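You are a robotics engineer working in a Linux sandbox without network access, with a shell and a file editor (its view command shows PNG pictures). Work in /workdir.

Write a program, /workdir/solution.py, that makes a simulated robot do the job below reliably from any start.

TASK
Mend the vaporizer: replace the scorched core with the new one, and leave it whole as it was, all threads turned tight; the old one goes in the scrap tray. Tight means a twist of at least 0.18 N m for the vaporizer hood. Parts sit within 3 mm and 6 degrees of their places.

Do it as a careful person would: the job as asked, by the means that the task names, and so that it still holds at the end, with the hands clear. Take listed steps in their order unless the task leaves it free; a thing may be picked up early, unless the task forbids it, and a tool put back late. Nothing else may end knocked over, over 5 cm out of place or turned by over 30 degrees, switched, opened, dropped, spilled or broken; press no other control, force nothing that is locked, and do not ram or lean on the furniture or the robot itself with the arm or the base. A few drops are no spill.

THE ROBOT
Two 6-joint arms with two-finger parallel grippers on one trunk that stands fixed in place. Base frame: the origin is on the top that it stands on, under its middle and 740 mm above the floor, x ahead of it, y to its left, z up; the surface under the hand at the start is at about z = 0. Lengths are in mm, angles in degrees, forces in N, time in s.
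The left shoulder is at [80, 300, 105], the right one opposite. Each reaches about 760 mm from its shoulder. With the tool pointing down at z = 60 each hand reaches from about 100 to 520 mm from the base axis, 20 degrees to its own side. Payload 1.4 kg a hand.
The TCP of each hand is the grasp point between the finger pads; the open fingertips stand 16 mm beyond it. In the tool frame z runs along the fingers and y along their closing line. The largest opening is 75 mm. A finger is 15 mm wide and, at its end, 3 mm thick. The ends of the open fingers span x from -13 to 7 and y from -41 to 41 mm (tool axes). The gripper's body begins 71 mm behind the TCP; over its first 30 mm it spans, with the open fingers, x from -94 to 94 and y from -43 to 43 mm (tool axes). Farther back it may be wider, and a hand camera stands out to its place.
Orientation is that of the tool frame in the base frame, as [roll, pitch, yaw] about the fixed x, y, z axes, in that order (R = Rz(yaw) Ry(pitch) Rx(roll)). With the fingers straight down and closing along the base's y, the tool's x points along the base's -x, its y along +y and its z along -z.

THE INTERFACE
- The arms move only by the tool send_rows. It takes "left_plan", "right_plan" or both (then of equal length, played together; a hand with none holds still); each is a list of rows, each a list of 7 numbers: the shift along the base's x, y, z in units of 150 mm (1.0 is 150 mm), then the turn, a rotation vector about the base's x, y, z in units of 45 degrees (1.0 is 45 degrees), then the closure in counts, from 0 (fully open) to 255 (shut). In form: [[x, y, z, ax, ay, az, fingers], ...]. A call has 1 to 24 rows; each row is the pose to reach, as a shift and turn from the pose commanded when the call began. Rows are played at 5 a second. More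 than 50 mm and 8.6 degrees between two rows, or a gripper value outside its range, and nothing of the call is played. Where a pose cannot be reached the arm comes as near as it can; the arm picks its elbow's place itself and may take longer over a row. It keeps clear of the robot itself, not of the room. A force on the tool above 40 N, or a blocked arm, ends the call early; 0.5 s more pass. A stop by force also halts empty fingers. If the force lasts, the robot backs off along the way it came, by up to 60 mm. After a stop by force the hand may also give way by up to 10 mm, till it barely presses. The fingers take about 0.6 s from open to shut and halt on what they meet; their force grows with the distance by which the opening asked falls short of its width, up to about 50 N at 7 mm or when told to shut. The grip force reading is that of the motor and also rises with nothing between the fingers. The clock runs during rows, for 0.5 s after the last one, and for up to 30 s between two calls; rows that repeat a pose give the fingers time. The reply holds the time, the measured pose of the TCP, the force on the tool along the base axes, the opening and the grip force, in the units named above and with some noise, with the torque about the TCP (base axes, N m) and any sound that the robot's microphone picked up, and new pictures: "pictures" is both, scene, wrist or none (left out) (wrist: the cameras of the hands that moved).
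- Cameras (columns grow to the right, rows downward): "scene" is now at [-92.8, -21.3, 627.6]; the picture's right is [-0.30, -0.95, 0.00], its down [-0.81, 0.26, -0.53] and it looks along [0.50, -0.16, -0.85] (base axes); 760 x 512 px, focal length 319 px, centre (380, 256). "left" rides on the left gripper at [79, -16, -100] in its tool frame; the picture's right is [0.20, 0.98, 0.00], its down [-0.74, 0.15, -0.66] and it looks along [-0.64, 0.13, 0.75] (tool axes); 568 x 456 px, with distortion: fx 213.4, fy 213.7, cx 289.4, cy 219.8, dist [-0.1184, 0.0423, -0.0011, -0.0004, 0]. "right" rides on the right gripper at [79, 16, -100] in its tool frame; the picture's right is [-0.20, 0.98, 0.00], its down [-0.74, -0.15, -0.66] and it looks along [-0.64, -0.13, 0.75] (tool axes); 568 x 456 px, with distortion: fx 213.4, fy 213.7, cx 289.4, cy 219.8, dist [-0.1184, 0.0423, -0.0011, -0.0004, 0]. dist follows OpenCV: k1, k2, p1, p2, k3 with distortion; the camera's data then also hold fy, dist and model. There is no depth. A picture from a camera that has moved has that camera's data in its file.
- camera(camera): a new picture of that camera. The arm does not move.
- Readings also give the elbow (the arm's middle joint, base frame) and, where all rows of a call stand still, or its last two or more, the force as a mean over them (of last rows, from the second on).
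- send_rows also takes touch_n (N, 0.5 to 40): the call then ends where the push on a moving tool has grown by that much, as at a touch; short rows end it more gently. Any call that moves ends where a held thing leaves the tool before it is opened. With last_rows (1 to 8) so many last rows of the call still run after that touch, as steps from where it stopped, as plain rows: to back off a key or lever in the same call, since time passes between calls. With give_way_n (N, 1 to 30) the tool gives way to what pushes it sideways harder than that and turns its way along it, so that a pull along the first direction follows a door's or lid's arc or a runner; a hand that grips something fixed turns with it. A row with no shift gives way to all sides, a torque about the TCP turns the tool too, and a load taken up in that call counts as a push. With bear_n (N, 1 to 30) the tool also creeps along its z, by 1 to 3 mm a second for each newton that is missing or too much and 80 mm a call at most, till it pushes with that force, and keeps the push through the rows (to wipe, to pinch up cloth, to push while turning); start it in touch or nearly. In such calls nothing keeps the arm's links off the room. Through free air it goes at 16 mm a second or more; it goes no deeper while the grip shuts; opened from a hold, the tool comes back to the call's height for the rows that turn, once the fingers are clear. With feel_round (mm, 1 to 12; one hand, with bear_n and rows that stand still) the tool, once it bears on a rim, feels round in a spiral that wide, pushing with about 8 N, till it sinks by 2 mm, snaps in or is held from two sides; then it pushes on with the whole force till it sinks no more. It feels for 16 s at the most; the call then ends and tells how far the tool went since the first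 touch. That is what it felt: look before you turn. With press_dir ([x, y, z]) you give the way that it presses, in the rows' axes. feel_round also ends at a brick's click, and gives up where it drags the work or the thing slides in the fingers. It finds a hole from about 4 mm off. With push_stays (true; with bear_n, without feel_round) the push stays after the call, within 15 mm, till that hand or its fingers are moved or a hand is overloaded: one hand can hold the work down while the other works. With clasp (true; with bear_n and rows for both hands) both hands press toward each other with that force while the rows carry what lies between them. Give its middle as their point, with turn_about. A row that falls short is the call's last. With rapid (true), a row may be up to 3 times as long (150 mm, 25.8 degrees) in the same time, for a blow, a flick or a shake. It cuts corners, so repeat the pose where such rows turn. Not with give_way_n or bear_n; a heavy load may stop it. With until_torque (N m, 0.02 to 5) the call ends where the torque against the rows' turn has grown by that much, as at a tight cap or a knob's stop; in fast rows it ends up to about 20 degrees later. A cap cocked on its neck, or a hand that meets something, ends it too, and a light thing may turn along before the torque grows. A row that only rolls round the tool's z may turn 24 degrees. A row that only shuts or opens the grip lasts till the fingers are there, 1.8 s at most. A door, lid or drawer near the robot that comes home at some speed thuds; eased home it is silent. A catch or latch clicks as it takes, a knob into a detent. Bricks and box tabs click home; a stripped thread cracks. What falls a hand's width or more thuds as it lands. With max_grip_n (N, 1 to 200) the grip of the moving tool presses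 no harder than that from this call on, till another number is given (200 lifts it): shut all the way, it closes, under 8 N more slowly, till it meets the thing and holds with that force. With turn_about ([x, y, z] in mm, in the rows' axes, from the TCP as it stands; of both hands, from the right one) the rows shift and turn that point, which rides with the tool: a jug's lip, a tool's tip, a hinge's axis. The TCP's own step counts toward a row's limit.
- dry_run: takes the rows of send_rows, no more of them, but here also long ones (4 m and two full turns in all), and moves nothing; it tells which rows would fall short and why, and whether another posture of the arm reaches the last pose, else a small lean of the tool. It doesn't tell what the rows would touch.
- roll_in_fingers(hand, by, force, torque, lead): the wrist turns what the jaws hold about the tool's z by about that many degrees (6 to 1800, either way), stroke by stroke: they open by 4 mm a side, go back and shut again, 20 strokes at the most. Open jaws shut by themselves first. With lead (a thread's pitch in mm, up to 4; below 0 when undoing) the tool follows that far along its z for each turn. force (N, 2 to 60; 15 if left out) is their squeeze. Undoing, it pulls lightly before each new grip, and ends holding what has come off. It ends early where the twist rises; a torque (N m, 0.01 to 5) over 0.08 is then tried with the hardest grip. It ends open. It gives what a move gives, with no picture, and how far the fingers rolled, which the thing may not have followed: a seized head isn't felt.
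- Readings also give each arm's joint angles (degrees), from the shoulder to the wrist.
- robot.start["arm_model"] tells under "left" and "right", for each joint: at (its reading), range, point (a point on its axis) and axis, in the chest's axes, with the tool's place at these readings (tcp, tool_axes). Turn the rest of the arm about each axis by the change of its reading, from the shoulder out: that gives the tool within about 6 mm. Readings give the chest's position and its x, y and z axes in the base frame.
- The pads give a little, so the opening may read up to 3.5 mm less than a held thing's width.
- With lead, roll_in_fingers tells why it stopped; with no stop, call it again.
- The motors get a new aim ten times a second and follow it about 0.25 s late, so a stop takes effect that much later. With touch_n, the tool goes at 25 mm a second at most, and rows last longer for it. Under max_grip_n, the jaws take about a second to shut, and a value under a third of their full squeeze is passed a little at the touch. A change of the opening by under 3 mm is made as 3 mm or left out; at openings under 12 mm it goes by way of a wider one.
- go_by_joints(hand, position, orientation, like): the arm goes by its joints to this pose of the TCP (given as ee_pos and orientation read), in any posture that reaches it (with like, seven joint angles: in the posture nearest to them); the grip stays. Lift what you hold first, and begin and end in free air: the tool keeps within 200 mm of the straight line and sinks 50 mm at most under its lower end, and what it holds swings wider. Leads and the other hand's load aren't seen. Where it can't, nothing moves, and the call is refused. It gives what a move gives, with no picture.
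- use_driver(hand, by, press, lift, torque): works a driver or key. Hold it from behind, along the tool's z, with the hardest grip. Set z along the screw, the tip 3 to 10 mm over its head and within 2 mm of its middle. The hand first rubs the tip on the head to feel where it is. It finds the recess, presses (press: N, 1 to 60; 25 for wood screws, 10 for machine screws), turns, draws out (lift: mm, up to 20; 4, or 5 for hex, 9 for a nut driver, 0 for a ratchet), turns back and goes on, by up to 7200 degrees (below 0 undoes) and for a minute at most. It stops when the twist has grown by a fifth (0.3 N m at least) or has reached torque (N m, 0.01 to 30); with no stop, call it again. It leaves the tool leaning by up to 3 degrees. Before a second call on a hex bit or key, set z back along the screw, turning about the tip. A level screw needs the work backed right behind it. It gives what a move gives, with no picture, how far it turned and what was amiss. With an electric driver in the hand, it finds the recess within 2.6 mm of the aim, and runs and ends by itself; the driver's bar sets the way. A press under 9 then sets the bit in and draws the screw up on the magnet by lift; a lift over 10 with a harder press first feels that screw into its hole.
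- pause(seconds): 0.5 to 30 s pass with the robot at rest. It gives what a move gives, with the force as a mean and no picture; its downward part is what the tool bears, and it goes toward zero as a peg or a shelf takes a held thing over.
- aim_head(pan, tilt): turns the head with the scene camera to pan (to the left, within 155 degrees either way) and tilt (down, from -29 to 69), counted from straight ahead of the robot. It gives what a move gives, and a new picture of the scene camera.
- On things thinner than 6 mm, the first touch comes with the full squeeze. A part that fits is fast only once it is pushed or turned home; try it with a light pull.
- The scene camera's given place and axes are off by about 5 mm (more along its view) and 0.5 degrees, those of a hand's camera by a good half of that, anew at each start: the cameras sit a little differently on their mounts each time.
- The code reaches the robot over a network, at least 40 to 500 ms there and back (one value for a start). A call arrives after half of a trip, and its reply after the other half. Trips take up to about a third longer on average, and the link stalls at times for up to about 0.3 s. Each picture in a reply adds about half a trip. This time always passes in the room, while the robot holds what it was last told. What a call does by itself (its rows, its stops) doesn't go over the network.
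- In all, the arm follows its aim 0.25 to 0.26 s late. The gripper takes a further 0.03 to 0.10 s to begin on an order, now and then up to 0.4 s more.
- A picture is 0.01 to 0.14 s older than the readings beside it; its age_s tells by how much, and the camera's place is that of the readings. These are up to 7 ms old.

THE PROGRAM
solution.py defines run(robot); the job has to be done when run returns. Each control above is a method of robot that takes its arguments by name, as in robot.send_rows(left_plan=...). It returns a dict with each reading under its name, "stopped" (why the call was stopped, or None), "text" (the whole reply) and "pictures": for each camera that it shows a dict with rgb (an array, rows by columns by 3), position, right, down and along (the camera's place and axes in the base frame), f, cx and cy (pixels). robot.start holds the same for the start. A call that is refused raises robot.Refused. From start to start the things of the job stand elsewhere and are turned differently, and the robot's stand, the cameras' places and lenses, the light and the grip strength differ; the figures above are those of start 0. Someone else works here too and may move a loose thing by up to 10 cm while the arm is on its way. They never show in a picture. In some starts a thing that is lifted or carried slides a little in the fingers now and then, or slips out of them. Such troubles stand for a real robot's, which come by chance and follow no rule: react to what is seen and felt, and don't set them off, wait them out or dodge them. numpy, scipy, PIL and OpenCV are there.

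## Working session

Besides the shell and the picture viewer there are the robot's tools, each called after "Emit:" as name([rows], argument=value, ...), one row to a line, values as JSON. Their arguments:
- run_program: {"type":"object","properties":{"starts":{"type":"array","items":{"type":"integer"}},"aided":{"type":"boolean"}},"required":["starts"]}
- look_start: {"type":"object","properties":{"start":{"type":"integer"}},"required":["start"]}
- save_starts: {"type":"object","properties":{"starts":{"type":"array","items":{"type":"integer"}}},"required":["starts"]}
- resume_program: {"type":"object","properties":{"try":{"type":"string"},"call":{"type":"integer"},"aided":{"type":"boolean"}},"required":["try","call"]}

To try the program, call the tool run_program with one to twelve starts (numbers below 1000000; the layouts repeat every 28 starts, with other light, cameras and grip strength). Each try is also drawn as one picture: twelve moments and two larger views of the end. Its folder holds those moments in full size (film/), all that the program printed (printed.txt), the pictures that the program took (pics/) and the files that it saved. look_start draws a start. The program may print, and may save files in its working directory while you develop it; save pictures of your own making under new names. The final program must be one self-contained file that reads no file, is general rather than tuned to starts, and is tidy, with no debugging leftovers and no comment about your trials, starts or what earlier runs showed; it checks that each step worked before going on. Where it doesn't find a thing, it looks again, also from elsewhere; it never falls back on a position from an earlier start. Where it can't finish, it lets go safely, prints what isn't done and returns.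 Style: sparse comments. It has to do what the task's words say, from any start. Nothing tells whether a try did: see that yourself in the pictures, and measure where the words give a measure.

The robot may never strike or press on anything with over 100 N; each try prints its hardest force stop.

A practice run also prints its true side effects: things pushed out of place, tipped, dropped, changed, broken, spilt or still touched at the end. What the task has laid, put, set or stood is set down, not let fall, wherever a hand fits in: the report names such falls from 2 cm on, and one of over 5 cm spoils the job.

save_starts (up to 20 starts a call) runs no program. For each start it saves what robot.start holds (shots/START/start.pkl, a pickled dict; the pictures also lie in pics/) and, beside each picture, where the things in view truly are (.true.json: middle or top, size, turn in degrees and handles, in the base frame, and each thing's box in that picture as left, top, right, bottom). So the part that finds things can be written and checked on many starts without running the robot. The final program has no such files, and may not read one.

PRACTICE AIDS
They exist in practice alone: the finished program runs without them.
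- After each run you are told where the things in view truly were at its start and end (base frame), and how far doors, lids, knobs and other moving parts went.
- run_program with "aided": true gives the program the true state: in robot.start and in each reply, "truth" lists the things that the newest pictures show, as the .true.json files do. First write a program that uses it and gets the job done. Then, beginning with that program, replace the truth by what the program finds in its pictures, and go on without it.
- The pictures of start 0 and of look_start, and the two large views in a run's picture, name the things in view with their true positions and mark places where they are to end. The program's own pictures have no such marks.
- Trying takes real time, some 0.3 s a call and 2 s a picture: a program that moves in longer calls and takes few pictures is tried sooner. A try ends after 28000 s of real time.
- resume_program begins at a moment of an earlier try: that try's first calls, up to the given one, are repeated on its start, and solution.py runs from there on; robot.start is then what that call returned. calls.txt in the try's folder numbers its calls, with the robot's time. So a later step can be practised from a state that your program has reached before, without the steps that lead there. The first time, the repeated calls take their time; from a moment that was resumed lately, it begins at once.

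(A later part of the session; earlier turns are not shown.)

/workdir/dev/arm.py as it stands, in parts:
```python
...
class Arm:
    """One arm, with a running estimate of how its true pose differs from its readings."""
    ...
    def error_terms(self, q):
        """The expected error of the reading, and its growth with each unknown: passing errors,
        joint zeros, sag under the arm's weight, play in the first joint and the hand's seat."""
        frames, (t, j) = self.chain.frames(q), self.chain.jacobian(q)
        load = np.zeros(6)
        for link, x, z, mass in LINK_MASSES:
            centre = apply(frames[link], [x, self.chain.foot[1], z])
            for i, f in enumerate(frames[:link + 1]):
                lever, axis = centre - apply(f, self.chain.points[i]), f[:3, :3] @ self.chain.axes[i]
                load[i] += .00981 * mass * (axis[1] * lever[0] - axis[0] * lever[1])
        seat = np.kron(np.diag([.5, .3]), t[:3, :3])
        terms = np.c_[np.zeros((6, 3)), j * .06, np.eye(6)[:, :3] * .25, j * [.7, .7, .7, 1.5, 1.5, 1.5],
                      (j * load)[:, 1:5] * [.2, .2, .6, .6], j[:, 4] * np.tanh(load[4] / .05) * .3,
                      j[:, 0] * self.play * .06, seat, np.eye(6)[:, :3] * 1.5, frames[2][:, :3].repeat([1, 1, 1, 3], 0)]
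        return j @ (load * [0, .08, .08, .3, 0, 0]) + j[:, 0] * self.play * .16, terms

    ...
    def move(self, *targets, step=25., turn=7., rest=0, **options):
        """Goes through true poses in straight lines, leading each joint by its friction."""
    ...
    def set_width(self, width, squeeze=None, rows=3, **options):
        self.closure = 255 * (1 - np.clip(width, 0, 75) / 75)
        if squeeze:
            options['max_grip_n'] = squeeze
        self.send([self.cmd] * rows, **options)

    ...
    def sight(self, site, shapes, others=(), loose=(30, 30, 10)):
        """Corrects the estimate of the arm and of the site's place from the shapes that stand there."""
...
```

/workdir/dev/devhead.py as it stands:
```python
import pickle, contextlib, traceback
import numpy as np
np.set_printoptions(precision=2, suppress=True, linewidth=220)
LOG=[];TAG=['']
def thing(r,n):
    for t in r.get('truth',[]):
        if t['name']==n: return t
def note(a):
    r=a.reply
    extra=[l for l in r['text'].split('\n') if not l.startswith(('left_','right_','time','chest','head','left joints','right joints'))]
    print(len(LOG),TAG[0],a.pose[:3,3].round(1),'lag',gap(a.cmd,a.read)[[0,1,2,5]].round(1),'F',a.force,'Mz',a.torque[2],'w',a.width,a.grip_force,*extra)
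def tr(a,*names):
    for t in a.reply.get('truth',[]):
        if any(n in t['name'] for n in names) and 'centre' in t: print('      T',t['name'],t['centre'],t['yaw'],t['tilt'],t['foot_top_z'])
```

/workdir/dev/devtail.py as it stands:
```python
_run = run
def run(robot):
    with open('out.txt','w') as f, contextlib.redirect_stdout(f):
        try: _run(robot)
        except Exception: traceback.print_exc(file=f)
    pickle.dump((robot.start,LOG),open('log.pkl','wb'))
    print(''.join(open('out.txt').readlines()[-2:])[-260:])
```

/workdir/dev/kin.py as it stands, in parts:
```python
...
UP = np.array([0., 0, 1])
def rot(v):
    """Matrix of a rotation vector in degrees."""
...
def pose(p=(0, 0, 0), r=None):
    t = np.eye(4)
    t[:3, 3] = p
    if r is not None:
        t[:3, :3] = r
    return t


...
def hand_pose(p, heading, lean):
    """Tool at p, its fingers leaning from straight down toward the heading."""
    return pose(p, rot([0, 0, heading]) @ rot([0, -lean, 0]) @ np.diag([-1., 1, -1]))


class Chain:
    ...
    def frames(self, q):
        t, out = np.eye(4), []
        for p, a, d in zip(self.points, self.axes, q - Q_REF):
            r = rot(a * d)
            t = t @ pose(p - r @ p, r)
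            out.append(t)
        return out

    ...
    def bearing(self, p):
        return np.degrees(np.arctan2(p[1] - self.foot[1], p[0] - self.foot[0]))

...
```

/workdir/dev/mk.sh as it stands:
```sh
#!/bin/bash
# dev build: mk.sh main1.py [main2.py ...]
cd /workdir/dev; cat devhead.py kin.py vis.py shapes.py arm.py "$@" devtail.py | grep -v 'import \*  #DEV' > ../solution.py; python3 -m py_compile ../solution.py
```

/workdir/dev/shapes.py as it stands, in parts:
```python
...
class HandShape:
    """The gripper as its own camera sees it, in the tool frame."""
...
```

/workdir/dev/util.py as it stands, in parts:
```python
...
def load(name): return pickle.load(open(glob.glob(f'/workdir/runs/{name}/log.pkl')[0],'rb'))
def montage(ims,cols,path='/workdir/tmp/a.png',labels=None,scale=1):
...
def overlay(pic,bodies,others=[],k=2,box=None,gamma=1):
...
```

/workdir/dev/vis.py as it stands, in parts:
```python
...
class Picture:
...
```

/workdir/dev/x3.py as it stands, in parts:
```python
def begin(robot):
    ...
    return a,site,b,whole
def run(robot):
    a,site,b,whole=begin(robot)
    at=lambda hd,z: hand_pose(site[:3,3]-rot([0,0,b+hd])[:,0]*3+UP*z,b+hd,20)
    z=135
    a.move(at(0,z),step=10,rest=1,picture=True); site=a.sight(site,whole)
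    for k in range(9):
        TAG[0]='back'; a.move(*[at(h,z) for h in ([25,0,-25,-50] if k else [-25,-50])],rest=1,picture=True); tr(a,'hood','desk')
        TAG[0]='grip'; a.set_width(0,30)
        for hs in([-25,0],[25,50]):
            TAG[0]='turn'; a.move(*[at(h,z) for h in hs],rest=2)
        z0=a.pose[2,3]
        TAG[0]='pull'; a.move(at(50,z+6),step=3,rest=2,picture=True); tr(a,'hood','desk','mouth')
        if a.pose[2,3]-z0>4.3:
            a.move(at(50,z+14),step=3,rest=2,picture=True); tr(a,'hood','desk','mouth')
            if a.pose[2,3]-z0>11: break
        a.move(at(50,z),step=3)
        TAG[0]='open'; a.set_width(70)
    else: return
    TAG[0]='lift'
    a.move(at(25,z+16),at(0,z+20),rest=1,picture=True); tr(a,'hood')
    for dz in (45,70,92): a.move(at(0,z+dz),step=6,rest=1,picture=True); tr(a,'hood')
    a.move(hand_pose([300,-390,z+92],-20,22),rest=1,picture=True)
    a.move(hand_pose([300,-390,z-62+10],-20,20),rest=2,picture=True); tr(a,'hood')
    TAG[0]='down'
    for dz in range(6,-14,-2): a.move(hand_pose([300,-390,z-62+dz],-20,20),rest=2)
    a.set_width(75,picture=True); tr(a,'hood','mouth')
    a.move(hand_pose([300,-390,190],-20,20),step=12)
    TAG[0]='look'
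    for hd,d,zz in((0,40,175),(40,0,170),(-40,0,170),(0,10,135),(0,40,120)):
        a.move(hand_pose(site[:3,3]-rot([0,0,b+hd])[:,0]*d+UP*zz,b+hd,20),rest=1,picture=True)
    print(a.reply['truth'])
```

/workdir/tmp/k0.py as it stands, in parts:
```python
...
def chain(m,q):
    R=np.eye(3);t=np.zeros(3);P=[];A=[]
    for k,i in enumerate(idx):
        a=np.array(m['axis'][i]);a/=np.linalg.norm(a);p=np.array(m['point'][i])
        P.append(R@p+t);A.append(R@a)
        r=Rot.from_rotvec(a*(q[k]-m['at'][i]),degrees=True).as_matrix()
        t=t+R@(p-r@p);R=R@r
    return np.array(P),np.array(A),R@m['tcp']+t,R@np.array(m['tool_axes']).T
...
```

View /workdir/tmp/a.png

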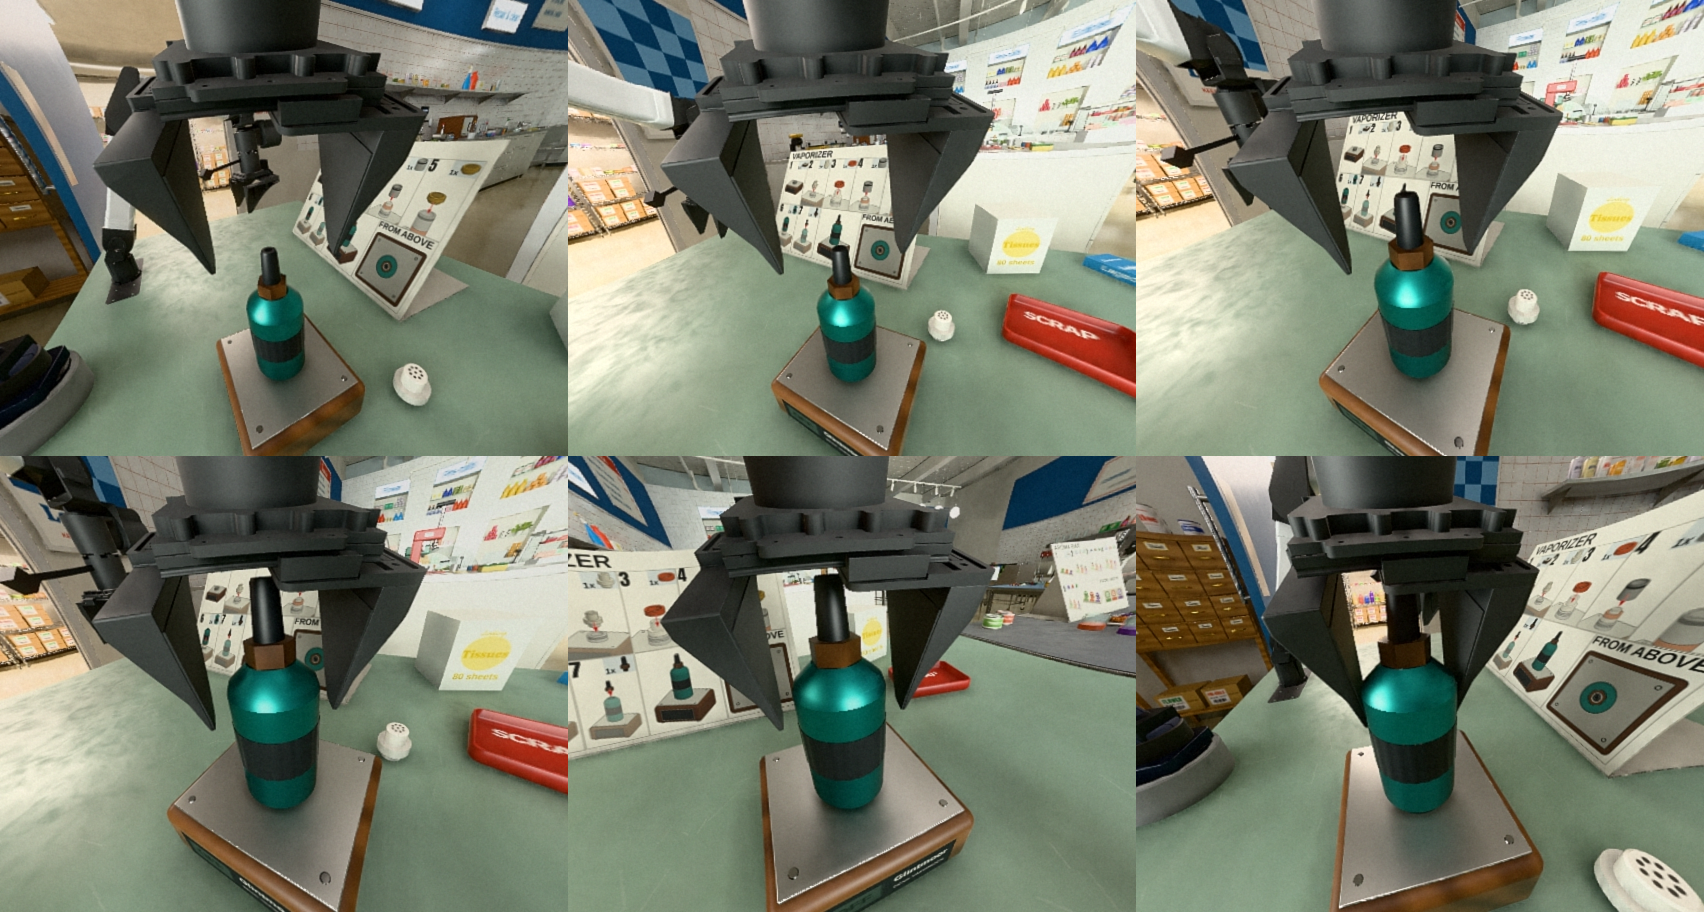

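```bash
cd /workdir/dev && python3 - <<'E'
s=open('arm.py').read()
s=s.replace("frames[2][:, :3].repeat([1, 1, 1, 3], 0)]","np.eye(6)[:, :3] @ frames[2][:3, :3]]")
open('arm.py','w').write(s)
s=open('x3.py').read()
s=s[:s.index('def run')]+'''
def run(robot):
    a,site,b,whole=begin(robot)
    at=lambda hd,z: hand_pose(site[:3,3]-rot([0,0,b+hd])[:,0]*3+UP*z,b+hd,20)
    z=139
    a.move(at(0,z),step=10,rest=1,picture=True); site=a.sight(site,whole)
    for k in range(18):
        TAG[0]='back'; a.move(*[at(h,z) for h in ([25,0,-25,-50] if k else [-25,-50])],rest=1,picture=k>6); tr(a,'hood','desk')
        TAG[0]='grip'; a.set_width(0,30)
        TAG[0]='turn'; a.move(*[at(h,z+.8*(h+50)/100) for h in (-25,0,25,50)],rest=1)
        z+=.8
        if k>6:
          z0=a.pose[2,3]
          TAG[0]='pull'; a.move(at(50,z+7),step=3,rest=2,picture=True); tr(a,'hood','desk','mouth')
          if a.pose[2,3]-z0>4.:
            a.move(at(50,z+14),step=3,rest=2,picture=True); tr(a,'hood','desk','mouth')
            if a.pose[2,3]-z0>10: break
          a.move(at(50,z),step=3)
        TAG[0]='open'; a.set_width(70)
    else: return
    TAG[0]='lift'
    a.move(at(25,z+14),at(0,z+14),rest=1,picture=True); tr(a,'hood')
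    z=139
    for dz in (45,70,92): a.move(at(0,z+dz),step=6,rest=1,picture=True); tr(a,'hood')
    a.move(hand_pose([300,-390,z+92],-20,20),rest=1,picture=True)
    a.move(hand_pose([300,-390,z-62+10],-20,20),rest=2,picture=True); tr(a,'hood')
    TAG[0]='down'
    for dz in range(6,-10,-2): a.move(hand_pose([300,-390,z-62+dz],-20,20),rest=2)
    a.set_width(75,picture=True); tr(a,'hood','mouth')
    a.move(hand_pose([300,-390,190],-20,20),step=12)
    TAG[0]='look'
    for hd,d,zz,ln in((0,40,185,20),(40,0,175,20),(-40,0,175,20),(0,-30,175,20),(0,10,135,20),(0,40,120,20),(0,50,95,35),(40,50,95,35),(-40,50,95,35),(0,50,95,35),(0,40,175,20)):
        a.move(hand_pose(site[:3,3]-rot([0,0,b+hd])[:,0]*d+UP*zz,b+hd,ln),rest=1,picture=True)
    print(a.reply['truth'])
    a.robot=None; pickle.dump((a,site,b),open('state.pkl','wb'))
'''
s=s.replace("pickle.dump((a,site,b)","pickle.dump(({k:v for k,v in a.__dict__.items() if k not in('chain','shape','robot')},site,b)")
open('x3.py','w').write(s)
E
./mk.sh x3.py
```

```text
(no output)
```

Emit:
run_program(starts=[8], aided=true)

```text
start 8: the program ran to its end; ended at 210 s after 90 calls; force stops 0; side effects: none; picture: runs/007_start8/film.png
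truly, at the start (base frame, mm): desk vaporizer middle [281.0, -132.0, 38.0], turned -93.0 degrees; new core middle [404.0, -218.0, 20.0], turned -66.0 degrees; mouthpiece middle [281.0, -132.0, 173.0], turned -93.0 degrees; vaporizer hood middle [281.0, -132.0, 110.0], turned -93.0 degrees; scrap tray inside top [457.0, -376.0, 4.0], turned -104.0 degrees; scrap tray middle [457.0, -376.0, 11.0], turned -104.0 degrees; tissue box middle [670.0, -330.0, 63.0], turned -71.0 degrees; leaflet middle [610.0, 51.0, 133.0], turned -97.0 degrees; vape box middle [670.0, -540.0, 11.0], turned -56.0 degrees
truly, at the end (base frame, mm): desk vaporizer middle [281.0, -132.0, 38.0], turned -93.0 degrees; new core middle [404.0, -218.0, 20.0], turned -66.0 degrees; seal ring middle [280.0, -134.0, 92.0], turned -93.0 degrees; herb chamber middle [280.0, -134.0, 114.0], turned -93.0 degrees; screen cap middle [280.0, -134.0, 133.0], turned -90.0 degrees; mouthpiece middle [301.0, -385.0, 111.0], turned -77.0 degrees; vaporizer hood middle [301.0, -385.0, 48.0], turned -77.0 degrees; scorched core middle [281.0, -133.0, 85.0], turned -93.0 degrees; scrap tray inside top [457.0, -376.0, 4.0], turned -104.0 degrees; leaflet middle [610.0, 51.0, 133.0], turned -97.0 degrees; scrap tray middle [457.0, -376.0, 11.0], turned -104.0 degrees
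', 'centre': [610.0, 51.0, 133.0], 'size': [420.0, 193.0, 265.0], 'yaw': -97.0, 'tilt': 0, 'foot_top_z': [0.0, 265.0]}, {'name': 'scrap tray', 'centre': [457.0, -376.0, 11.0], 'size': [130.0, 100.0, 22.0], 'yaw': -104.0, 'tilt': 0, 'foot_top_z': [0.0, 22.0]}]
```

```bash
cd /workdir && tail -n +28 runs/007_start8/out.txt | cut -c1-1500 | grep -v "T desk"; python3 -c "
import sys;sys.path.insert(0,'dev')
from util import *
s,L=load('007_start8')
ims=[]
for l in L:
  if l['tag']=='look' and l['r'].get('pictures'):
    p=Picture(l['r']['pictures']['right']);p.pose=l['pose']@l['mount']
    ims.append(overlay(p,[],k=3,box=([281,-132,100],85)))
montage([ims[i] for i in (0,3,5,6,7,8)],3)
"
```

```text
16 grip [ 279.3 -131.4  139.7] lag [-0.5  0.  -1.8  0. ] F [-1.2 -2.6  0.6] Mz -0.01 w 53.1 30.8
17 turn [ 280.6 -132.2  140.3] lag [-0.8  1.2 -2.1 -0.4] F [-3.  -0.1  0.2] Mz -0.1 w 53.1 30.5
18 open [ 280.  -134.   140.4] lag [-1.4 -0.6 -2.  -0.4] F [-1.3 -1.  -1.7] Mz -0.05 w 70.2 0.1
19 back [ 278.8 -133.   140.5] lag [-1.  -1.6 -1.8  0.2] F [-1.7 -0.8 -0.6] Mz 0.01 w 70.2 0.0
      T vaporizer hood [281.0, -132.0, 112.0] -152.0 0 [65.0, 160.0]
20 grip [ 279.5 -131.3  140.5] lag [-0.3  0.1 -1.8  0.1] F [-0.2 -1.5 -0.5] Mz 0.04 w 53.7 29.8
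21 turn [ 280.5 -132.3  141.2] lag [-0.8  1.1 -2.  -0.2] F [-0.5  0.3 -2.2] Mz 0.0 w 53.4 28.9
22 open [ 280.6 -133.5  142. ] lag [-0.7 -0.1 -1.2 -0.2] F [-0.8  0.2 -0.6] Mz -0.04 w 69.6 0.1
23 back [ 278.7 -131.8  141.7] lag [-1.1 -0.4 -1.4  0. ] F [ 0.8  1.7 -0.2] Mz 0.04 w 69.6 0.0
      T vaporizer hood [281.0, -132.0, 113.0] -52.0 0 [65.0, 161.0]
24 grip [ 278.7 -131.2  142. ] lag [-1.1  0.2 -1.1 -0. ] F [ 1.7 -0.2  0. ] Mz 0.0 w 53.4 30.3
25 turn [ 280.4 -132.7  142.4] lag [-0.9  0.7 -1.5 -0.9] F [ 0.1  0.2 -0.6] Mz -0.05 w 53.4 30.1
26 open [ 279.7 -133.7  142.5] lag [-1.6 -0.3 -1.4 -0.2] F [-2.1 -0.4 -1.2] Mz -0.01 w 70.2 0.1
27 back [ 279. -132.  144.] lag [-0.8 -0.6  0.1 -0. ] F [-1.4 -0.7 -2. ] Mz 0.04 w 70.2 0.1
      T vaporizer hood [281.0, -132.0, 114.0] 48.0 0 [66.0, 162.0]
28 grip [ 279.4 -131.1  143. ] lag [-0.4  0.3 -0.9 -0. ] F [-1.2 -1.9 -0.5] Mz 0.02 w 53.4 29.8
29 turn [ 280.9 -132.5  143.5] lag [-0.7  1.3 -1.2 -0.5] F [-2.2  0.6 -0.3] Mz -0.01 w 53.4 30.3
30 open [ 280.7 -133.6  143.5] lag [-0.6 -0.2 -1.2 -0.2] F [-1.6 -0.4 -0.7] Mz 0.0 w 70.5 0.1
31 back [ 278.6 -132.   143.5] lag [-1.2 -0.6 -1.2  0.2] F [-1.9 -1.5 -1.3] Mz 0.02 w 70.5 0.0
      T vaporizer hood [281.0, -132.0, 115.0] 148.0 0 [67.0, 163.0]
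32 grip [ 279.1 -131.2  143.5] lag [-0.7  0.2 -1.2  0.1] F [-1.3 -1.9  0.5] Mz 0.09 w 53.4 30.1
33 turn [ 280.7 -132.8  144.1] lag [-0.6  0.6 -1.4 -0.5] F [-2.2  0.7 -0.1] Mz -0.01 w 53.4 29.9
34 open [ 280.8 -133.1  144. ] lag [-0.6  0.4 -1.5  0. ] F [-0.5  0.1 -0.9] Mz -0.04 w 69.6 0.1
35 back [ 280.  -131.7  144.1] lag [ 0.4 -0.6 -1.4  0.3] F [-0.9 -1.  -0.5] Mz 0.02 w 69.6 0.0
      T vaporizer hood [281.0, -132.0, 116.0] -111.0 0 [68.0, 163.0]
36 grip [ 280.  -131.2  144.3] lag [ 0.3  0.1 -1.2  0.1] F [ 0.6 -0.9  0.4] Mz 0.04 w 53.1 30.4
37 turn [ 280.7 -132.   144.8] lag [-0.7  1.6 -1.5 -0.4] F [-0.4  0.4 -1.1] Mz -0.03 w 53.1 29.3
38 pull [ 280.8 -132.2  145.1] lag [-2.2  3.5 -8.1  0.6] F [-2.8  1.6 -4.7] Mz -0.04 w 53.1 29.2
      T mouthpiece [281.0, -132.0, 179.0] -12.0 0 [152.0, 206.0]
      T vaporizer hood [281.0, -132.0, 117.0] -12.0 0 [69.0, 164.0]
39 pull [ 280.7 -132.2  145. ] lag [ 1.   5.6 -0.2  1.2] F [ 0.   3.6 -0.4] Mz 0.02 w 53.1 29.4
40 open [ 281.9 -133.6  144.8] lag [ 2.2  4.2 -0.4  0.8] F [ 0.8  0.6 -0.5] Mz 0.03 w 69.9 0.1
41 back [ 278.6 -132.   144.7] lag [-1.2 -0.6 -1.6  0.2] F [-0.3 -1.1 -1.1] Mz 0.03 w 69.9 0.1
      T vaporizer hood [281.0, -132.0, 117.0] -12.0 0 [69.0, 164.0]
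42 grip [ 279.  -131.5  144.8] lag [-0.8 -0.1 -1.5 -0.1] F [-1.  -2.3 -1.4] Mz 0.04 w 53.7 29.4
43 turn [ 280.5 -132.9  145.4] lag [-0.8  0.5 -1.7 -0.7] F [ 0.  -0.6  0.9] Mz -0.05 w 53.7 29.8
44 pull [ 281.  -133.2  145.8] lag [-2.1  2.6 -8.2  0.4] F [-4.3  0.5 -4.8] Mz -0.05 w 53.7 30.3
      T mouthpiece [282.0, -132.0, 180.0] 89.0 0 [153.0, 207.0]
      T vaporizer hood [281.0, -132.0, 117.0] 89.0 0 [70.0, 165.0]
45 pull [ 280.6 -133.2  145.7] lag [-0.9  3.4 -0.2  0.4] F [2.1 2.8 0.3] Mz 0.02 w 53.7 30.1
46 open [ 280.9 -134.1  144.8] lag [-0.6  2.5 -1.1  0.4] F [0.3 1.5 0.7] Mz 0.04 w 69.6 0.2
47 back [ 278.7 -130.9  146.8] lag [-1.1  0.5 -0.3  0.2] F [-0.8 -1.2 -0.9] Mz 0.01 w 69.6 0.0
      T vaporizer hood [281.0, -132.0, 117.0] 89.0 0 [70.0, 165.0]
48 grip [ 278.9 -130.9  146.8] lag [-0.9  0.4 -0.3  0.1] F [0.3 0.  0.4] Mz 0.02 w 52.8 30.1
49 turn [ 280.5 -132.9  147.5] lag [-0.9  0.6 -0.4 -0.4] F [-0.9 -0.9  0.4] Mz -0.05 w 52.8 30.3
50 pull [ 281.4 -133.2  147.7] lag [-1.7  2.6 -7.1  0.9] F [-2.9  1.9 -3.8] Mz 0.02 w 52.8 30.5
      T mouthpiece [282.0, -132.0, 181.0] -170.0 0 [154.0, 208.0]
      T vaporizer hood [282.0, -132.0, 118.0] -170.0 0 [70.0, 166.0]
51 pull [ 281.2 -133.4  147.4] lag [-0.5  3.4  0.7  1.3] F [-1.1  2.9  0.2] Mz -0.01 w 52.8 31.0
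52 open [ 281.2 -133.8  147.1] lag [-0.4  2.9  0.4  0.6] F [0.7 0.8 0.8] Mz 0.03 w 69.9 0.0
53 back [ 277.3 -132.4  146.7] lag [-2.4 -1.1 -1.2  0.1] F [-0.7 -0.5 -1.2] Mz 0.05 w 69.9 0.0
      T vaporizer hood [281.0, -132.0, 118.0] -170.0 0 [70.0, 166.0]
54 grip [ 278.6 -131.2  147.5] lag [-1.1  0.1 -0.4 -0. ] F [-0.9 -1.5 -0.6] Mz 0.04 w 53.7 29.7
55 turn [ 280.6 -132.9  148.1] lag [-0.7  0.6 -0.6 -0.5] F [-1.8 -0.3 -0.1] Mz -0.02 w 53.7 30.3
56 pull [ 280.4 -134.5  151.2] lag [-1.7 -0.  -4.5 -0.1] F [-1.6 -0.1 -2.6] Mz -0.03 w 53.7 30.1
      T mouthpiece [281.0, -134.0, 185.0] -70.0 0 [158.0, 212.0]
      T vaporizer hood [281.0, -134.0, 122.0] -70.0 0 [74.0, 170.0]
57 pull [ 281.2 -134.4  148.1] lag [-0.7  2.2  0.6  0.1] F [1.1 1.7 1.7] Mz -0.01 w 53.7 30.4
58 open [ 281.6 -135.1  148.1] lag [-0.3  1.5  0.6  0.1] F [0.4 1.2 1. ] Mz -0.01 w 69.6 0.1
59 back [ 278.7 -132.3  148.6] lag [-0.9 -1.3 -0.1  0.2] F [-0.2 -1.1 -2.1] Mz -0.02 w 69.6 0.1
      T vaporizer hood [281.0, -132.0, 119.0] -70.0 0 [71.0, 167.0]
60 grip [ 279.5 -132.   148.7] lag [-0.3 -0.6 -0.  -0.1] F [ 0.8 -0.7  1.3] Mz -0.01 w 52.8 29.7
61 turn [ 280.9 -132.5  148.6] lag [-0.4  0.9 -0.9 -0.4] F [-1.5  0.4  0. ] Mz -0.03 w 52.8 28.9
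62 pull [ 279.9 -134.8  153.2] lag [-2.7  1.3 -5.6  0.1] F [-0.4  0.5 -2.9] Mz -0.04 w 52.8 29.8
      T mouthpiece [280.0, -134.0, 186.0] 31.0 1 [159.0, 213.0]
      T vaporizer hood [280.0, -134.0, 123.0] 31.0 1 [75.0, 172.0]
63 pull [ 280.2 -135.2  162.6] lag [-2.3  1.  -3.7  0.1] F [-2.  -0.5 -3.1] Mz -0.02 w 52.8 29.1
      T mouthpiece [280.0, -135.0, 196.0] 31.0 0 [169.0, 223.0]
      T vaporizer hood [280.0, -135.0, 133.0] 31.0 0 [85.0, 181.0]
64 lift [ 278.4 -134.6  158. ] lag [-0.7  0.2 -4.4  0.2] F [-0.3 -1.3 -3.1] Mz 0.08 w 52.8 29.7
      T vaporizer hood [280.0, -134.0, 128.0] -20.0 1 [80.0, 176.0]
65 lift [ 277.8 -133.8  180.8] lag [-1.6 -0.8 -4.1 -0.2] F [-0.5 -1.5 -4.7] Mz 0.0 w 52.8 28.3
      T vaporizer hood [279.0, -134.0, 151.0] -19.0 1 [103.0, 199.0]
66 lift [ 277.1 -134.8  206.4] lag [-2.1 -1.9 -3.5  0. ] F [-0.7 -1.4 -4.1] Mz -0.02 w 52.8 29.4
      T vaporizer hood [278.0, -135.0, 176.0] -19.0 1 [128.0, 225.0]
67 lift [ 278.1 -135.1  226.8] lag [-1.2 -1.9 -5.   0. ] F [-1.3 -0.7 -4.3] Mz 0.01 w 52.8 29.2
      T vaporizer hood [279.0, -135.0, 197.0] -20.0 1 [148.0, 246.0]
68 lift [ 298.4 -391.2  226.7] lag [-4.6  0.6 -5.7 -0. ] F [-0.4  0.8 -4.1] Mz 0.02 w 52.8 29.1
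69 lift [ 297.6 -386.8   82.3] lag [-2.1  2.9 -1.6 -0.2] F [ 0.5 -0.7 -0.9] Mz 0.0 w 52.8 29.7
      T vaporizer hood [300.0, -385.0, 53.0] -77.0 2 [4.0, 102.0]
70 down [ 296.4 -386.7   78.2] lag [-3.4  3.3 -4.5 -0.2] F [ 0.9 -0.9 -2.7] Mz 0.0 w 52.8 30.0
71 down [ 298.6 -387.6   79. ] lag [-5.4  3.6 -6.4 -0.2] F [ 2.2 -1.2 -1.7] Mz -0.01 w 52.8 29.7
72 down [ 298.1 -388.    77.8] lag [-1.7  1.8 -0.9 -0.1] F [ 0.9 -0.1  0.3] Mz -0.03 w 52.8 29.4
73 down [ 297.3 -388.4   77.6] lag [-1.8  3.1  0.9  0.1] F [-0.2  0.2  0.6] Mz -0.03 w 52.8 29.7
74 down [ 297.2 -388.6   77.4] lag [-1.6  2.8  5.4  0.1] F [-0.6  0.6  4.3] Mz -0.02 w 52.8 29.3
75 down [ 297.2 -388.6   77.3] lag [-1.7  2.3  7.3  0. ] F [-1.3  0.9  5. ] Mz -0.05 w 52.8 28.9
76 down [ 297.3 -388.6   77.2] lag [-1.6  2.3  9.2 -0.1] F [-1.1  0.5  8.2] Mz -0.08 w 52.8 29.3
77 down [ 297.5 -388.7   77.1] lag [-1.4  2.2 11.1 -0. ] F [-1.   1.4 10.5] Mz -0.02 w 52.8 29.6
78 down [ 297.6 -388.4   77.6] lag [-1.2  2.9 11.6  0. ] F [-0.4 -0.5 -0.9] Mz -0.01 w 75.0 0.0
      T mouthpiece [301.0, -385.0, 111.0] -77.0 0 [84.0, 138.0]
      T vaporizer hood [301.0, -385.0, 48.0] -77.0 0 [0.0, 96.0]
79 down [ 300.6 -391.4  191.1] lag [ 0.1  0.1  0.2 -0.2] F [-1.8  1.5 -1.5] Mz -0.04 w 75.0 0.1
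80 look [ 249.4 -156.5  182.9] lag [-2.3 -2.6 -3.6 -0.1] F [-0.7 -1.  -1.1] Mz 0.03 w 75.0 0.0
81 look [ 281.5 -131.3  173.7] lag [ 0.1 -0.8 -2.2 -0.3] F [-1.9 -1.3 -1.5] Mz -0.04 w 75.0 0.1
82 look [ 281.8 -132.5  174.2] lag [-0.9 -0.4 -1.6  0.1] F [-1.2 -2.5 -2.6] Mz 0.01 w 75.0 0.1
83 look [ 304.2 -112.3  174.7] lag [-2.9 -1.4 -1.4 -0.3] F [-1.5 -1.3 -2.1] Mz -0.04 w 75.0 0.0
84 look [ 274.3 -137.4  134.8] lag [ 0.7  1.8  0.2 -0.1] F [ 1.2  1.1 -0.1] Mz -0.04 w 75.0 0.1
85 look [ 248.9 -155.3  120.3] lag [-0.3  1.3  0.7 -0.2] F [1.6 0.2 1.4] Mz 0.0 w 75.0 0.1
86 look [ 241.7 -161.    96.9] lag [ 1.2  0.7  2.5 -0.3] F [0.3 0.8 0.8] Mz 0.0 w 75.0 0.1
87 look [ 270.5 -181.5   94.5] lag [-1.  -1.  -2.  -0.5] F [-3.1  0.9 -1.2] Mz -0.03 w 75.0 0.1
88 look [ 230.7 -130.2   94.8] lag [-1.9 -1.1 -1.7  0.1] F [ 0.  -1.4 -0.9] Mz 0.02 w 75.0 0.0
89 look [ 238.9 -161.8   95.7] lag [-1.6 -0.1  1.3 -0.2] F [0.3 0.3 0.3] Mz 0.02 w 75.0 0.2
90 look [ 249.9 -157.7  175.5] lag [-0.3 -1.8 -0.7  0.1] F [-0.9  0.1 -1. ] Mz -0.03 w 75.0 0.0
[{'name': 'desk vaporizer', 'centre': [281.0, -132.0, 38.0], 'size': [140.0, 130.0, 76.0], 'yaw': -93.0, 'tilt': 0, 'foot_top_z': [0.0, 76.0]}, {'name': 'new core', 'centre': [404.0, -218.0, 20.0], 'size': [37.0, 37.0, 41.0], 'yaw': -66.0, 'tilt': 0, 'foot_top_z': [0.0, 41.0]}, {'name': 'seal ring', 'centre': [280.0, -134.0, 92.0], 'size': [37.0, 37.0, 10.0], 'yaw': -93.0, 'tilt': 0, 'foot_top_z': [87.0, 97.0]}, {'name': 'herb chamber', 'centre': [280.0, -134.0, 114.0], 'size': [37.0, 37.0, 34.0], 'yaw': -93.0, 'tilt': 0, 'foot_top_z': [97.0, 131.0]}, {'name': 'screen cap', 'centre': [280.0, -134.0, 133.0], 'size': [37.0, 37.0, 16.0], 'yaw': -90.0, 'tilt': 0, 'foot_top_z': [125.0, 141.0]}, {'name': 'mouthpiece', 'centre': [301.0, -385.0, 111.0], 'size':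 [28.0, 24.0, 54.0], 'yaw': -77.0, 'tilt': 0, 'foot_top_z': [84.0, 138.0]}, {'name': 'vaporizer hood', 'centre': [301.0, -385.0, 48.0], 'size': [54.0, 54.0, 96.0], 'yaw': -77.0, 'tilt': 0, 'foot_top_z': [0.0, 96.0]}, {'name': 'scorched core', 'centre': [281.0, -133.0, 85.0], 'size': [37.0, 37.0, 41.0], 'yaw': -93.0, 'tilt': 0, 'foot_top_z': [64.0, 105.0]}, {'name': 'scrap tray inside', 'top': [457.0, -376.0, 4.0], 'size': [120.0, 90.0], 'yaw': -104.0}, {'name': 'leaflet', 'centre': [610.0, 51.0, 133.0], 'size': [420.0, 193.0, 265.0], 'yaw': -97.0, 'tilt': 0, 'foot_top_z': [0.0, 265.0]}, {'name': 'scrap tray', 'centre': [457.0, -376.0, 11.0], 'size': [130.0, 100.0, 22.0], 'yaw': -104.0, 'tilt': 0, 'foot_top_z': [0.0, 22.0]}]
```

View /workdir/tmp/a.png

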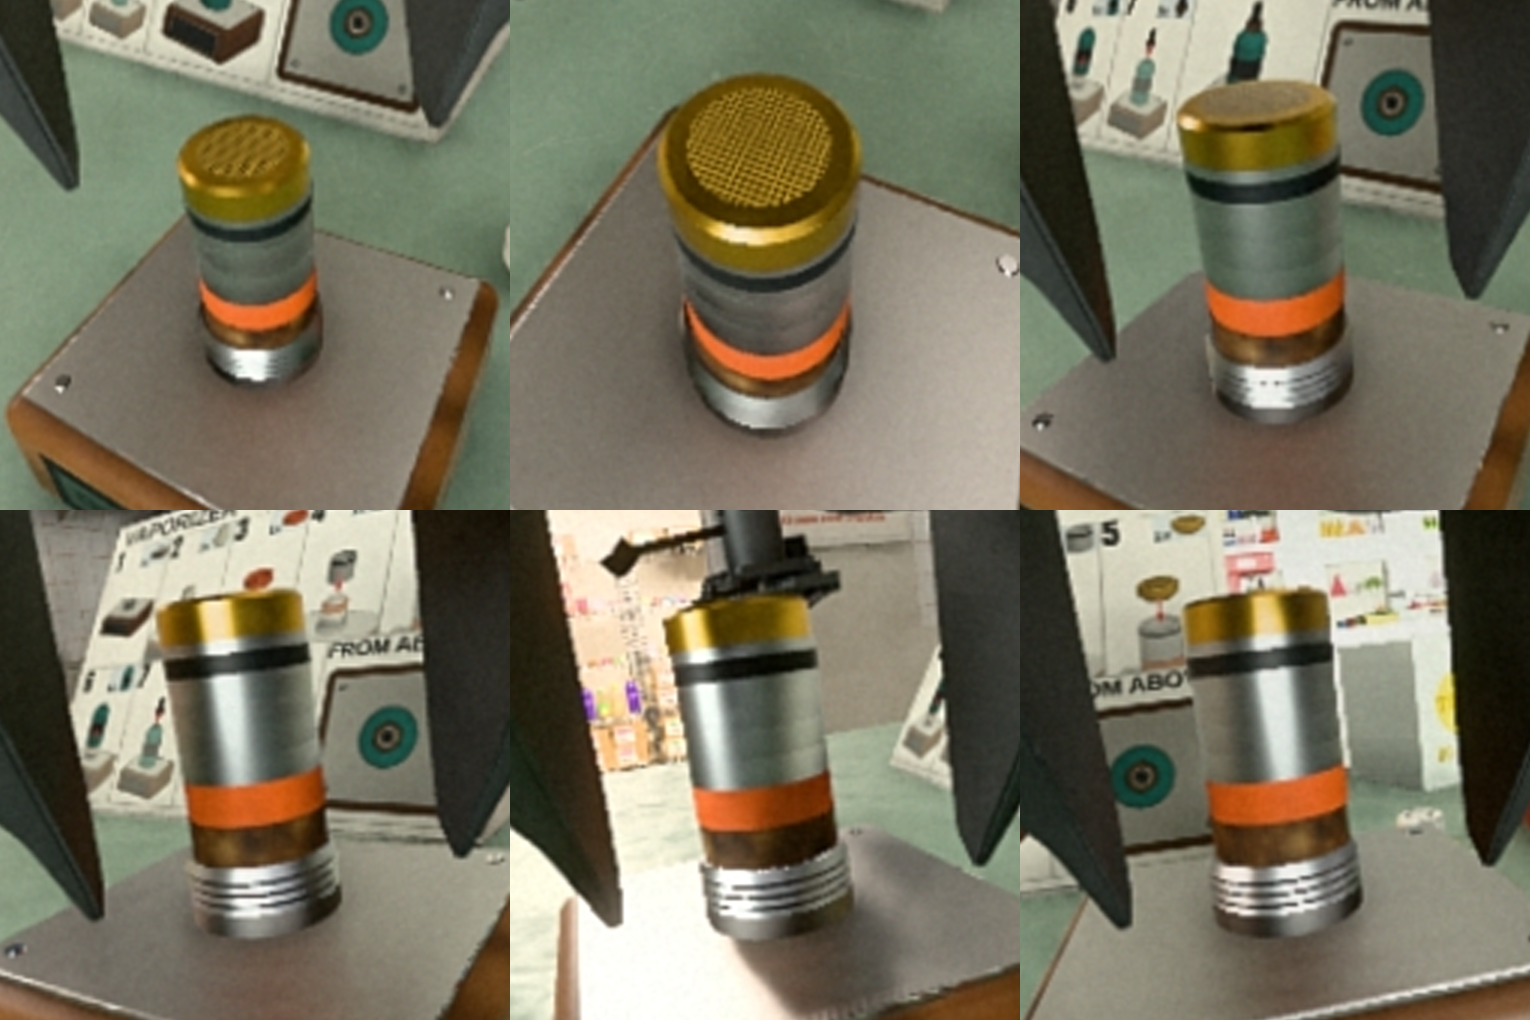

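```bash
cd /workdir
cd dev && cat > x4.py <<'E'
def restore(robot,path):
    d,site,b=pickle.load(open(path,'rb'))
    a=Arm.__new__(Arm); a.__dict__.update(d); a.robot,a.chain,a.shape=robot,Chain(a.side),HandShape(a.side)
    return a,site,b
def keep(a,site,b):
    pickle.dump(({k:v for k,v in a.__dict__.items() if k not in('chain','shape','robot')},site,b),open(f'state{len(LOG)}.pkl','wb'))
def run(robot):
    a,site,b=restore(robot,'/workdir/runs/007_start8/state.pkl')
    def at(p,z,hd=0,d=1,ln=12):
        b=a.chain.bearing(p)+hd
        return hand_pose(np.r_[p[:2],z]-rot([0,0,b])[:,0]*d,b,ln)
    s=site[:3,3]; T=lambda:tr(a,'ring','chamber','cap','core')
    a.set_width(55)
    a.move(at(s,160),at(s,115),step=10,rest=1); a.move(at(s,104),step=3,rest=1,picture=True)
    TAG[0]='grip';a.set_width(0,25,picture=True);T()
    TAG[0]='lift'
    for z in (112,122,140): a.move(at(s,z),step=3,rest=1,picture=True);T()
    p=[290,-280]
    TAG[0]='carry'; a.move(at(p,140),rest=1,picture=True); a.move(at(p,30),rest=1,picture=True);T()
    TAG[0]='down'; a.move(at(p,14),step=2,rest=1,picture=True);T()
    a.set_width(55,picture=True);T()
    a.move(at(p,90),step=10,rest=1,picture=True);T()
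    a.move(at(p,150))
    TAG[0]='look'
    for hd,d,zz,ln in((0,20,150,20),(0,-25,135,10),(40,20,125,25),(0,40,110,35),(-40,20,125,25),(0,1,130,12)):
        a.move(at(s,zz,hd,d,ln),rest=1,picture=True)
    TAG[0]='core'
    a.move(at(s,104),step=3,rest=1,picture=True);a.set_width(0,25,picture=True);T()
    a.move(at(s,135),step=4,rest=1,picture=True);T()
    t=[457,-376]
    a.move(at(t,135,ln=20),at(t,55,ln=20),rest=1,picture=True); a.move(at(t,40,ln=20),step=2,rest=1,picture=True);T()
    a.set_width(55,picture=True);T(); a.move(at(t,130,ln=20),step=12,picture=True)
    TAG[0]='socket'
    for hd,d,zz,ln in((0,20,130,20),(0,-35,105,0),(40,0,105,15),(0,30,100,35),(-40,0,105,15),(0,1,130,12)):
        a.move(at(s,zz,hd,d,ln),rest=1,picture=True)
    n=[404,-218]
    TAG[0]='new'
    a.move(at(n,130,ln=20))
    for hd,d,zz,ln in((0,20,90,20),(0,-25,70,5),(40,20,60,25),(20,30,35,40),(-20,10,65,25),(0,1,70,12)):
        a.move(at(n,zz,hd,d,ln),rest=1,picture=True)
    keep(a,site,b)
E
./mk.sh x4.py
```

```text
(no output)
```

Emit:
resume_program(try="007_start8", call=90, aided=true)

```text
start 8: the program ran to its end; ended at 290 s after 39 calls; force stops 0; side effects: none; picture: runs/008_start8/film.png
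truly, at the start (base frame, mm): desk vaporizer middle [281.0, -132.0, 38.0], turned -93.0 degrees; new core middle [404.0, -218.0, 20.0], turned -66.0 degrees; mouthpiece middle [281.0, -132.0, 173.0], turned -93.0 degrees; vaporizer hood middle [281.0, -132.0, 110.0], turned -93.0 degrees; scrap tray inside top [457.0, -376.0, 4.0], turned -104.0 degrees; scrap tray middle [457.0, -376.0, 11.0], turned -104.0 degrees; tissue box middle [670.0, -330.0, 63.0], turned -71.0 degrees; leaflet middle [610.0, 51.0, 133.0], turned -97.0 degrees; vape box middle [670.0, -540.0, 11.0], turned -56.0 degrees
truly, at the end (base frame, mm): desk vaporizer middle [281.0, -132.0, 38.0], turned -93.0 degrees; new core middle [404.0, -218.0, 20.0], turned -66.0 degrees; seal ring middle [461.0, -375.0, 9.0], turned -146.0 degrees; herb chamber middle [284.0, -273.0, 17.0], turned -124.0 degrees; screen cap middle [283.0, -273.0, 36.0], turned -120.0 degrees; mouthpiece middle [301.0, -385.0, 111.0], turned -77.0 degrees; vaporizer hood middle [301.0, -385.0, 48.0], turned -77.0 degrees; scorched core middle [281.0, -133.0, 85.0], turned -92.0 degrees; scrap tray inside top [457.0, -376.0, 4.0], turned -104.0 degrees; scrap tray middle [457.0, -376.0, 11.0], turned -104.0 degrees; tissue box middle [670.0, -330.0, 63.0], turned -71.0 degrees; leaflet middle [610.0, 51.0, 133.0], turned -97.0 degrees; vape box middle [670.0, -540.0, 11.0], turned -56.0 degrees
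38 new [ 395.8 -218.6   66.1] lag [-0.1 -1.1  0.6  0.1] F [-2.7 -1.8 -1.1] Mz 0.03 w 55.5 0.0
39 new [ 402.1 -216.6   71.9] lag [-2.   1.   1.6 -0.4] F [-2.3  0.1 -0.5] Mz -0.01 w 55.5 0.1
```

```bash
cd /workdir && grep -v "T new" runs/008_start8/out.txt | head -70| cut -c1-200; python3 -c "
import sys;sys.path.insert(0,'dev')
from util import *
s,L=load('008_start8')
ims=[]
for i in (4,6,16,17,22,23,28,30,34,37,35,36):
    l=L[i-1]
    p=Picture(l['r']['pictures']['right']);p.pose=l['pose']@l['mount']
    ims.append(overlay(p,[],k=3,box=([281,-132,100 if i<23 else 75] if i<33 and i!=23 else l['pose'][:3,3] if i==23 else [404,-218,20],65)))
montage(ims,4)
"
```

```text
1  [ 250.2 -157.4  175.6] lag [ 0.  -1.6 -0.6  0.1] F [-0.5  0.6 -1.1] Mz -0.03 w 54.3 0.0
2  [ 281.  -133.   115.7] lag [ 0.6  0.3  1.7 -0.2] F [0.3 0.4 1. ] Mz -0.01 w 54.3 0.0
3  [ 279.9 -132.2  105.9] lag [ 0.6 -0.3  2.1 -0.5] F [0.5 0.2 0.9] Mz -0.02 w 54.3 0.1
4 grip [ 279.3 -132.   103.3] lag [ 0.1 -0.2 -0.4 -0.2] F [-1.3  0.7  0.2] Mz -0.02 w 36.0 25.2
      T seal ring [280.0, -133.0, 92.0] -93.0 0 [87.0, 97.0]
      T herb chamber [280.0, -133.0, 114.0] -93.0 0 [97.0, 131.0]
      T screen cap [279.0, -133.0, 133.0] -90.0 0 [125.0, 141.0]
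      T scorched core [281.0, -133.0, 85.0] -93.0 0 [64.0, 105.0]
5 lift [ 280.2 -132.2  114. ] lag [-1.4  0.3 -1.8  0.3] F [-0.4 -0.2 -2. ] Mz 0.04 w 36.0 24.7
      T seal ring [281.0, -133.0, 103.0] -93.0 0 [98.0, 108.0]
      T herb chamber [281.0, -133.0, 125.0] -93.0 0 [108.0, 142.0]
      T screen cap [280.0, -133.0, 143.0] -90.0 0 [135.0, 152.0]
      T scorched core [281.0, -133.0, 85.0] -93.0 0 [64.0, 105.0]
6 lift [ 280.2 -132.1  122.3] lag [-0.8 -0.1 -3.5 -0.2] F [-1.1 -0.4 -1.5] Mz 0.02 w 35.7 23.9
      T seal ring [280.0, -133.0, 92.0] -95.0 0 [87.0, 97.0]
      T herb chamber [281.0, -134.0, 132.0] -93.0 0 [115.0, 150.0]
      T screen cap [280.0, -134.0, 151.0] -90.0 0 [143.0, 160.0]
      T scorched core [281.0, -133.0, 85.0] -93.0 0 [64.0, 105.0]
7 lift [ 279.9 -133.   139.6] lag [-1.4 -0.2 -3.8  0.1] F [-1.7 -1.  -1.7] Mz 0.01 w 35.7 23.4
      T seal ring [280.0, -133.0, 92.0] -95.0 0 [87.0, 97.0]
      T herb chamber [281.0, -134.0, 150.0] -93.0 0 [133.0, 167.0]
      T screen cap [280.0, -134.0, 169.0] -90.0 0 [161.0, 177.0]
      T scorched core [281.0, -133.0, 85.0] -93.0 0 [64.0, 105.0]
8 carry [ 287.2 -281.5  139.1] lag [ 0.9 -1.3 -0.4 -0.2] F [ 2.   0.  -0.2] Mz -0.07 w 35.7 23.7
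9 carry [ 288.2 -281.    28.9] lag [ 0.4 -0.5  1.7 -0.1] F [ 1.6 -0.1 -0.6] Mz 0.0 w 35.7 23.8
      T seal ring [280.0, -133.0, 92.0] -95.0 0 [87.0, 97.0]
      T herb chamber [290.0, -280.0, 40.0] -126.0 1 [23.0, 57.0]
      T screen cap [289.0, -280.0, 59.0] -123.0 1 [50.0, 67.0]
      T scorched core [281.0, -133.0, 85.0] -93.0 0 [64.0, 105.0]
10 down [ 287.8 -280.3   16.4] lag [ 0.3 -1.2  5.1 -0.4] F [-0.4 -0.7  5.6] Mz -0.03 w 35.7 23.9
      T herb chamber [290.0, -280.0, 28.0] -125.0 1 [11.0, 45.0]
      T screen cap [289.0, -280.0, 47.0] -122.0 1 [38.0, 55.0]
      T scorched core [281.0, -133.0, 85.0] -93.0 0 [64.0, 105.0]
11 down [ 287.6 -278.    17. ] lag [ 0.1  0.9  5.7 -0.4] F [-1.1  1.1  1.5] Mz 0.0 w 54.9 0.0
      T seal ring [280.0, -133.0, 92.0] -95.0 0 [87.0, 97.0]
      T herb chamber [284.0, -273.0, 17.0] -124.0 0 [0.0, 34.0]
      T screen cap [283.0, -273.0, 36.0] -120.0 0 [28.0, 44.0]
      T scorched core [281.0, -133.0, 85.0] -93.0 0 [64.0, 105.0]
12 down [ 289.2 -280.3   89.4] lag [-1.4  1.2 -4.2  0.1] F [ 0.4 -0.1 -0.5] Mz 0.02 w 54.9 0.0
      T seal ring [280.0, -133.0, 92.0] -95.0 0 [87.0, 97.0]
      T herb chamber [284.0, -273.0, 17.0] -124.0 0 [0.0, 34.0]
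      T screen cap [283.0, -273.0, 36.0] -120.0 0 [28.0, 44.0]
      T scorched core [281.0, -133.0, 85.0] -93.0 0 [64.0, 105.0]
13 down [ 288.5 -279.4  146.7] lag [-1.7  0.5 -4.4  0.3] F [-2.3  0.  -2.3] Mz 0.01 w 54.9 0.2
14 look [ 265.4 -143.6  147.5] lag [-2.6 -1.6 -4.  -0.4] F [-1.5 -0.4 -0.9] Mz -0.01 w 54.9 0.1
15 look [ 301.8 -115.   135. ] lag [ 0.   1.1 -0.6 -0.1] F [-0.8 -1.8 -0.8] Mz -0.04 w 54.9 0.1
16 look [ 275.4 -151.2  124.8] lag [-0.9 -0.   0.1 -0.4] F [1.5 0.5 0.5] Mz 0.0 w 54.9 0.1
17 look [ 249.4 -156.4  110. ] lag [-0.3  0.7  0.5  0.3] F [2.  0.4 0.8] Mz 0.03 w 54.9 0.2
18 look [ 259.8 -130.4  125.1] lag [-2.  -0.5 -1.   0.3] F [ 0.3 -2.  -1.2] Mz 0.02 w 54.9 0.0
19 look [ 278.4 -132.9  129.9] lag [-2.2 -1.7 -0.9 -0.4] F [-1.3 -0.9  0. ] Mz -0.01 w 54.9 0.1
20 core [ 280.5 -132.2  104.1] lag [ 0.2  0.9  3.4 -0.3] F [-0.6  0.4  2.2] Mz -0.03 w 54.9 0.0
21 core [ 279.9 -131.5  103.8] lag [-0.4  1.7  3.1  0. ] F [0.3 1.5 0.7] Mz 0.02 w 35.1 23.7
      T seal ring [281.0, -134.0, 92.0] -96.0 0 [87.0, 97.0]
      T herb chamber [284.0, -273.0, 17.0] -124.0 0 [0.0, 34.0]
      T screen cap [283.0, -273.0, 36.0] -120.0 0 [28.0, 44.0]
      T scorched core [281.0, -133.0, 85.0] -94.0 0 [64.0, 105.0]
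22 core [ 280.9 -133.6  134.2] lag [-1.  -0.1 -4.4  0. ] F [-0.7  0.2 -2.7] Mz 0.0 w 19.2 22.3
      T seal ring [281.0, -135.0, 119.0] -98.0 1 [114.0, 124.0]
      T herb chamber [284.0, -273.0, 17.0] -124.0 0 [0.0, 34.0]
      T screen cap [283.0, -273.0, 36.0] -120.0 0 [28.0, 44.0]
      T scorched core [281.0, -133.0, 85.0] -92.0 0 [64.0, 105.0]
23 core [ 456.2 -378.    56.3] lag [ 1.4 -0.2  5.4  0.4] F [0.5 0.2 0.7] Mz 0.04 w 18.3 21.4
24 core [ 455.4 -376.5   41.3] lag [ 0.2 -1.6  5.3 -0. ] F [-0.9  0.1  0.4] Mz 0.02 w 18.3 21.8
      T seal ring [460.0, -375.0, 29.0] -146.0 9 [20.0, 38.0]
25 core [ 455.6 -375.7   41.1] lag [ 0.4 -0.7  5.1  0.1] F [-1.6 -0.4  1.5] Mz -0.02 w 55.5 0.1
      T seal ring [461.0, -375.0, 9.0] -146.0 0 [4.0, 14.0]
26 core [ 456.4 -375.5  126.8] lag [-1.  -1.  -3.3 -0.3] F [-1.2  1.  -1.4] Mz 0.02 w 55.5 0.1
27 socket [ 264.2 -144.1  129.4] lag [ 1.1  2.   0.2 -0. ] F [1.6 0.4 0.5] Mz 0.01 w 55.5 0.1
28 socket [ 307.2 -111.3  103.7] lag [-2.5 -1.3 -1.6 -0.1] F [-1.5 -2.  -0.5] Mz -0.01 w 55.5 0.0
29 socket [ 281.3 -131.7  104.6] lag [ 0.1  0.8 -0.2 -0.2] F [1.5 1.2 0.5] Mz 0.02 w 55.5 0.0
```

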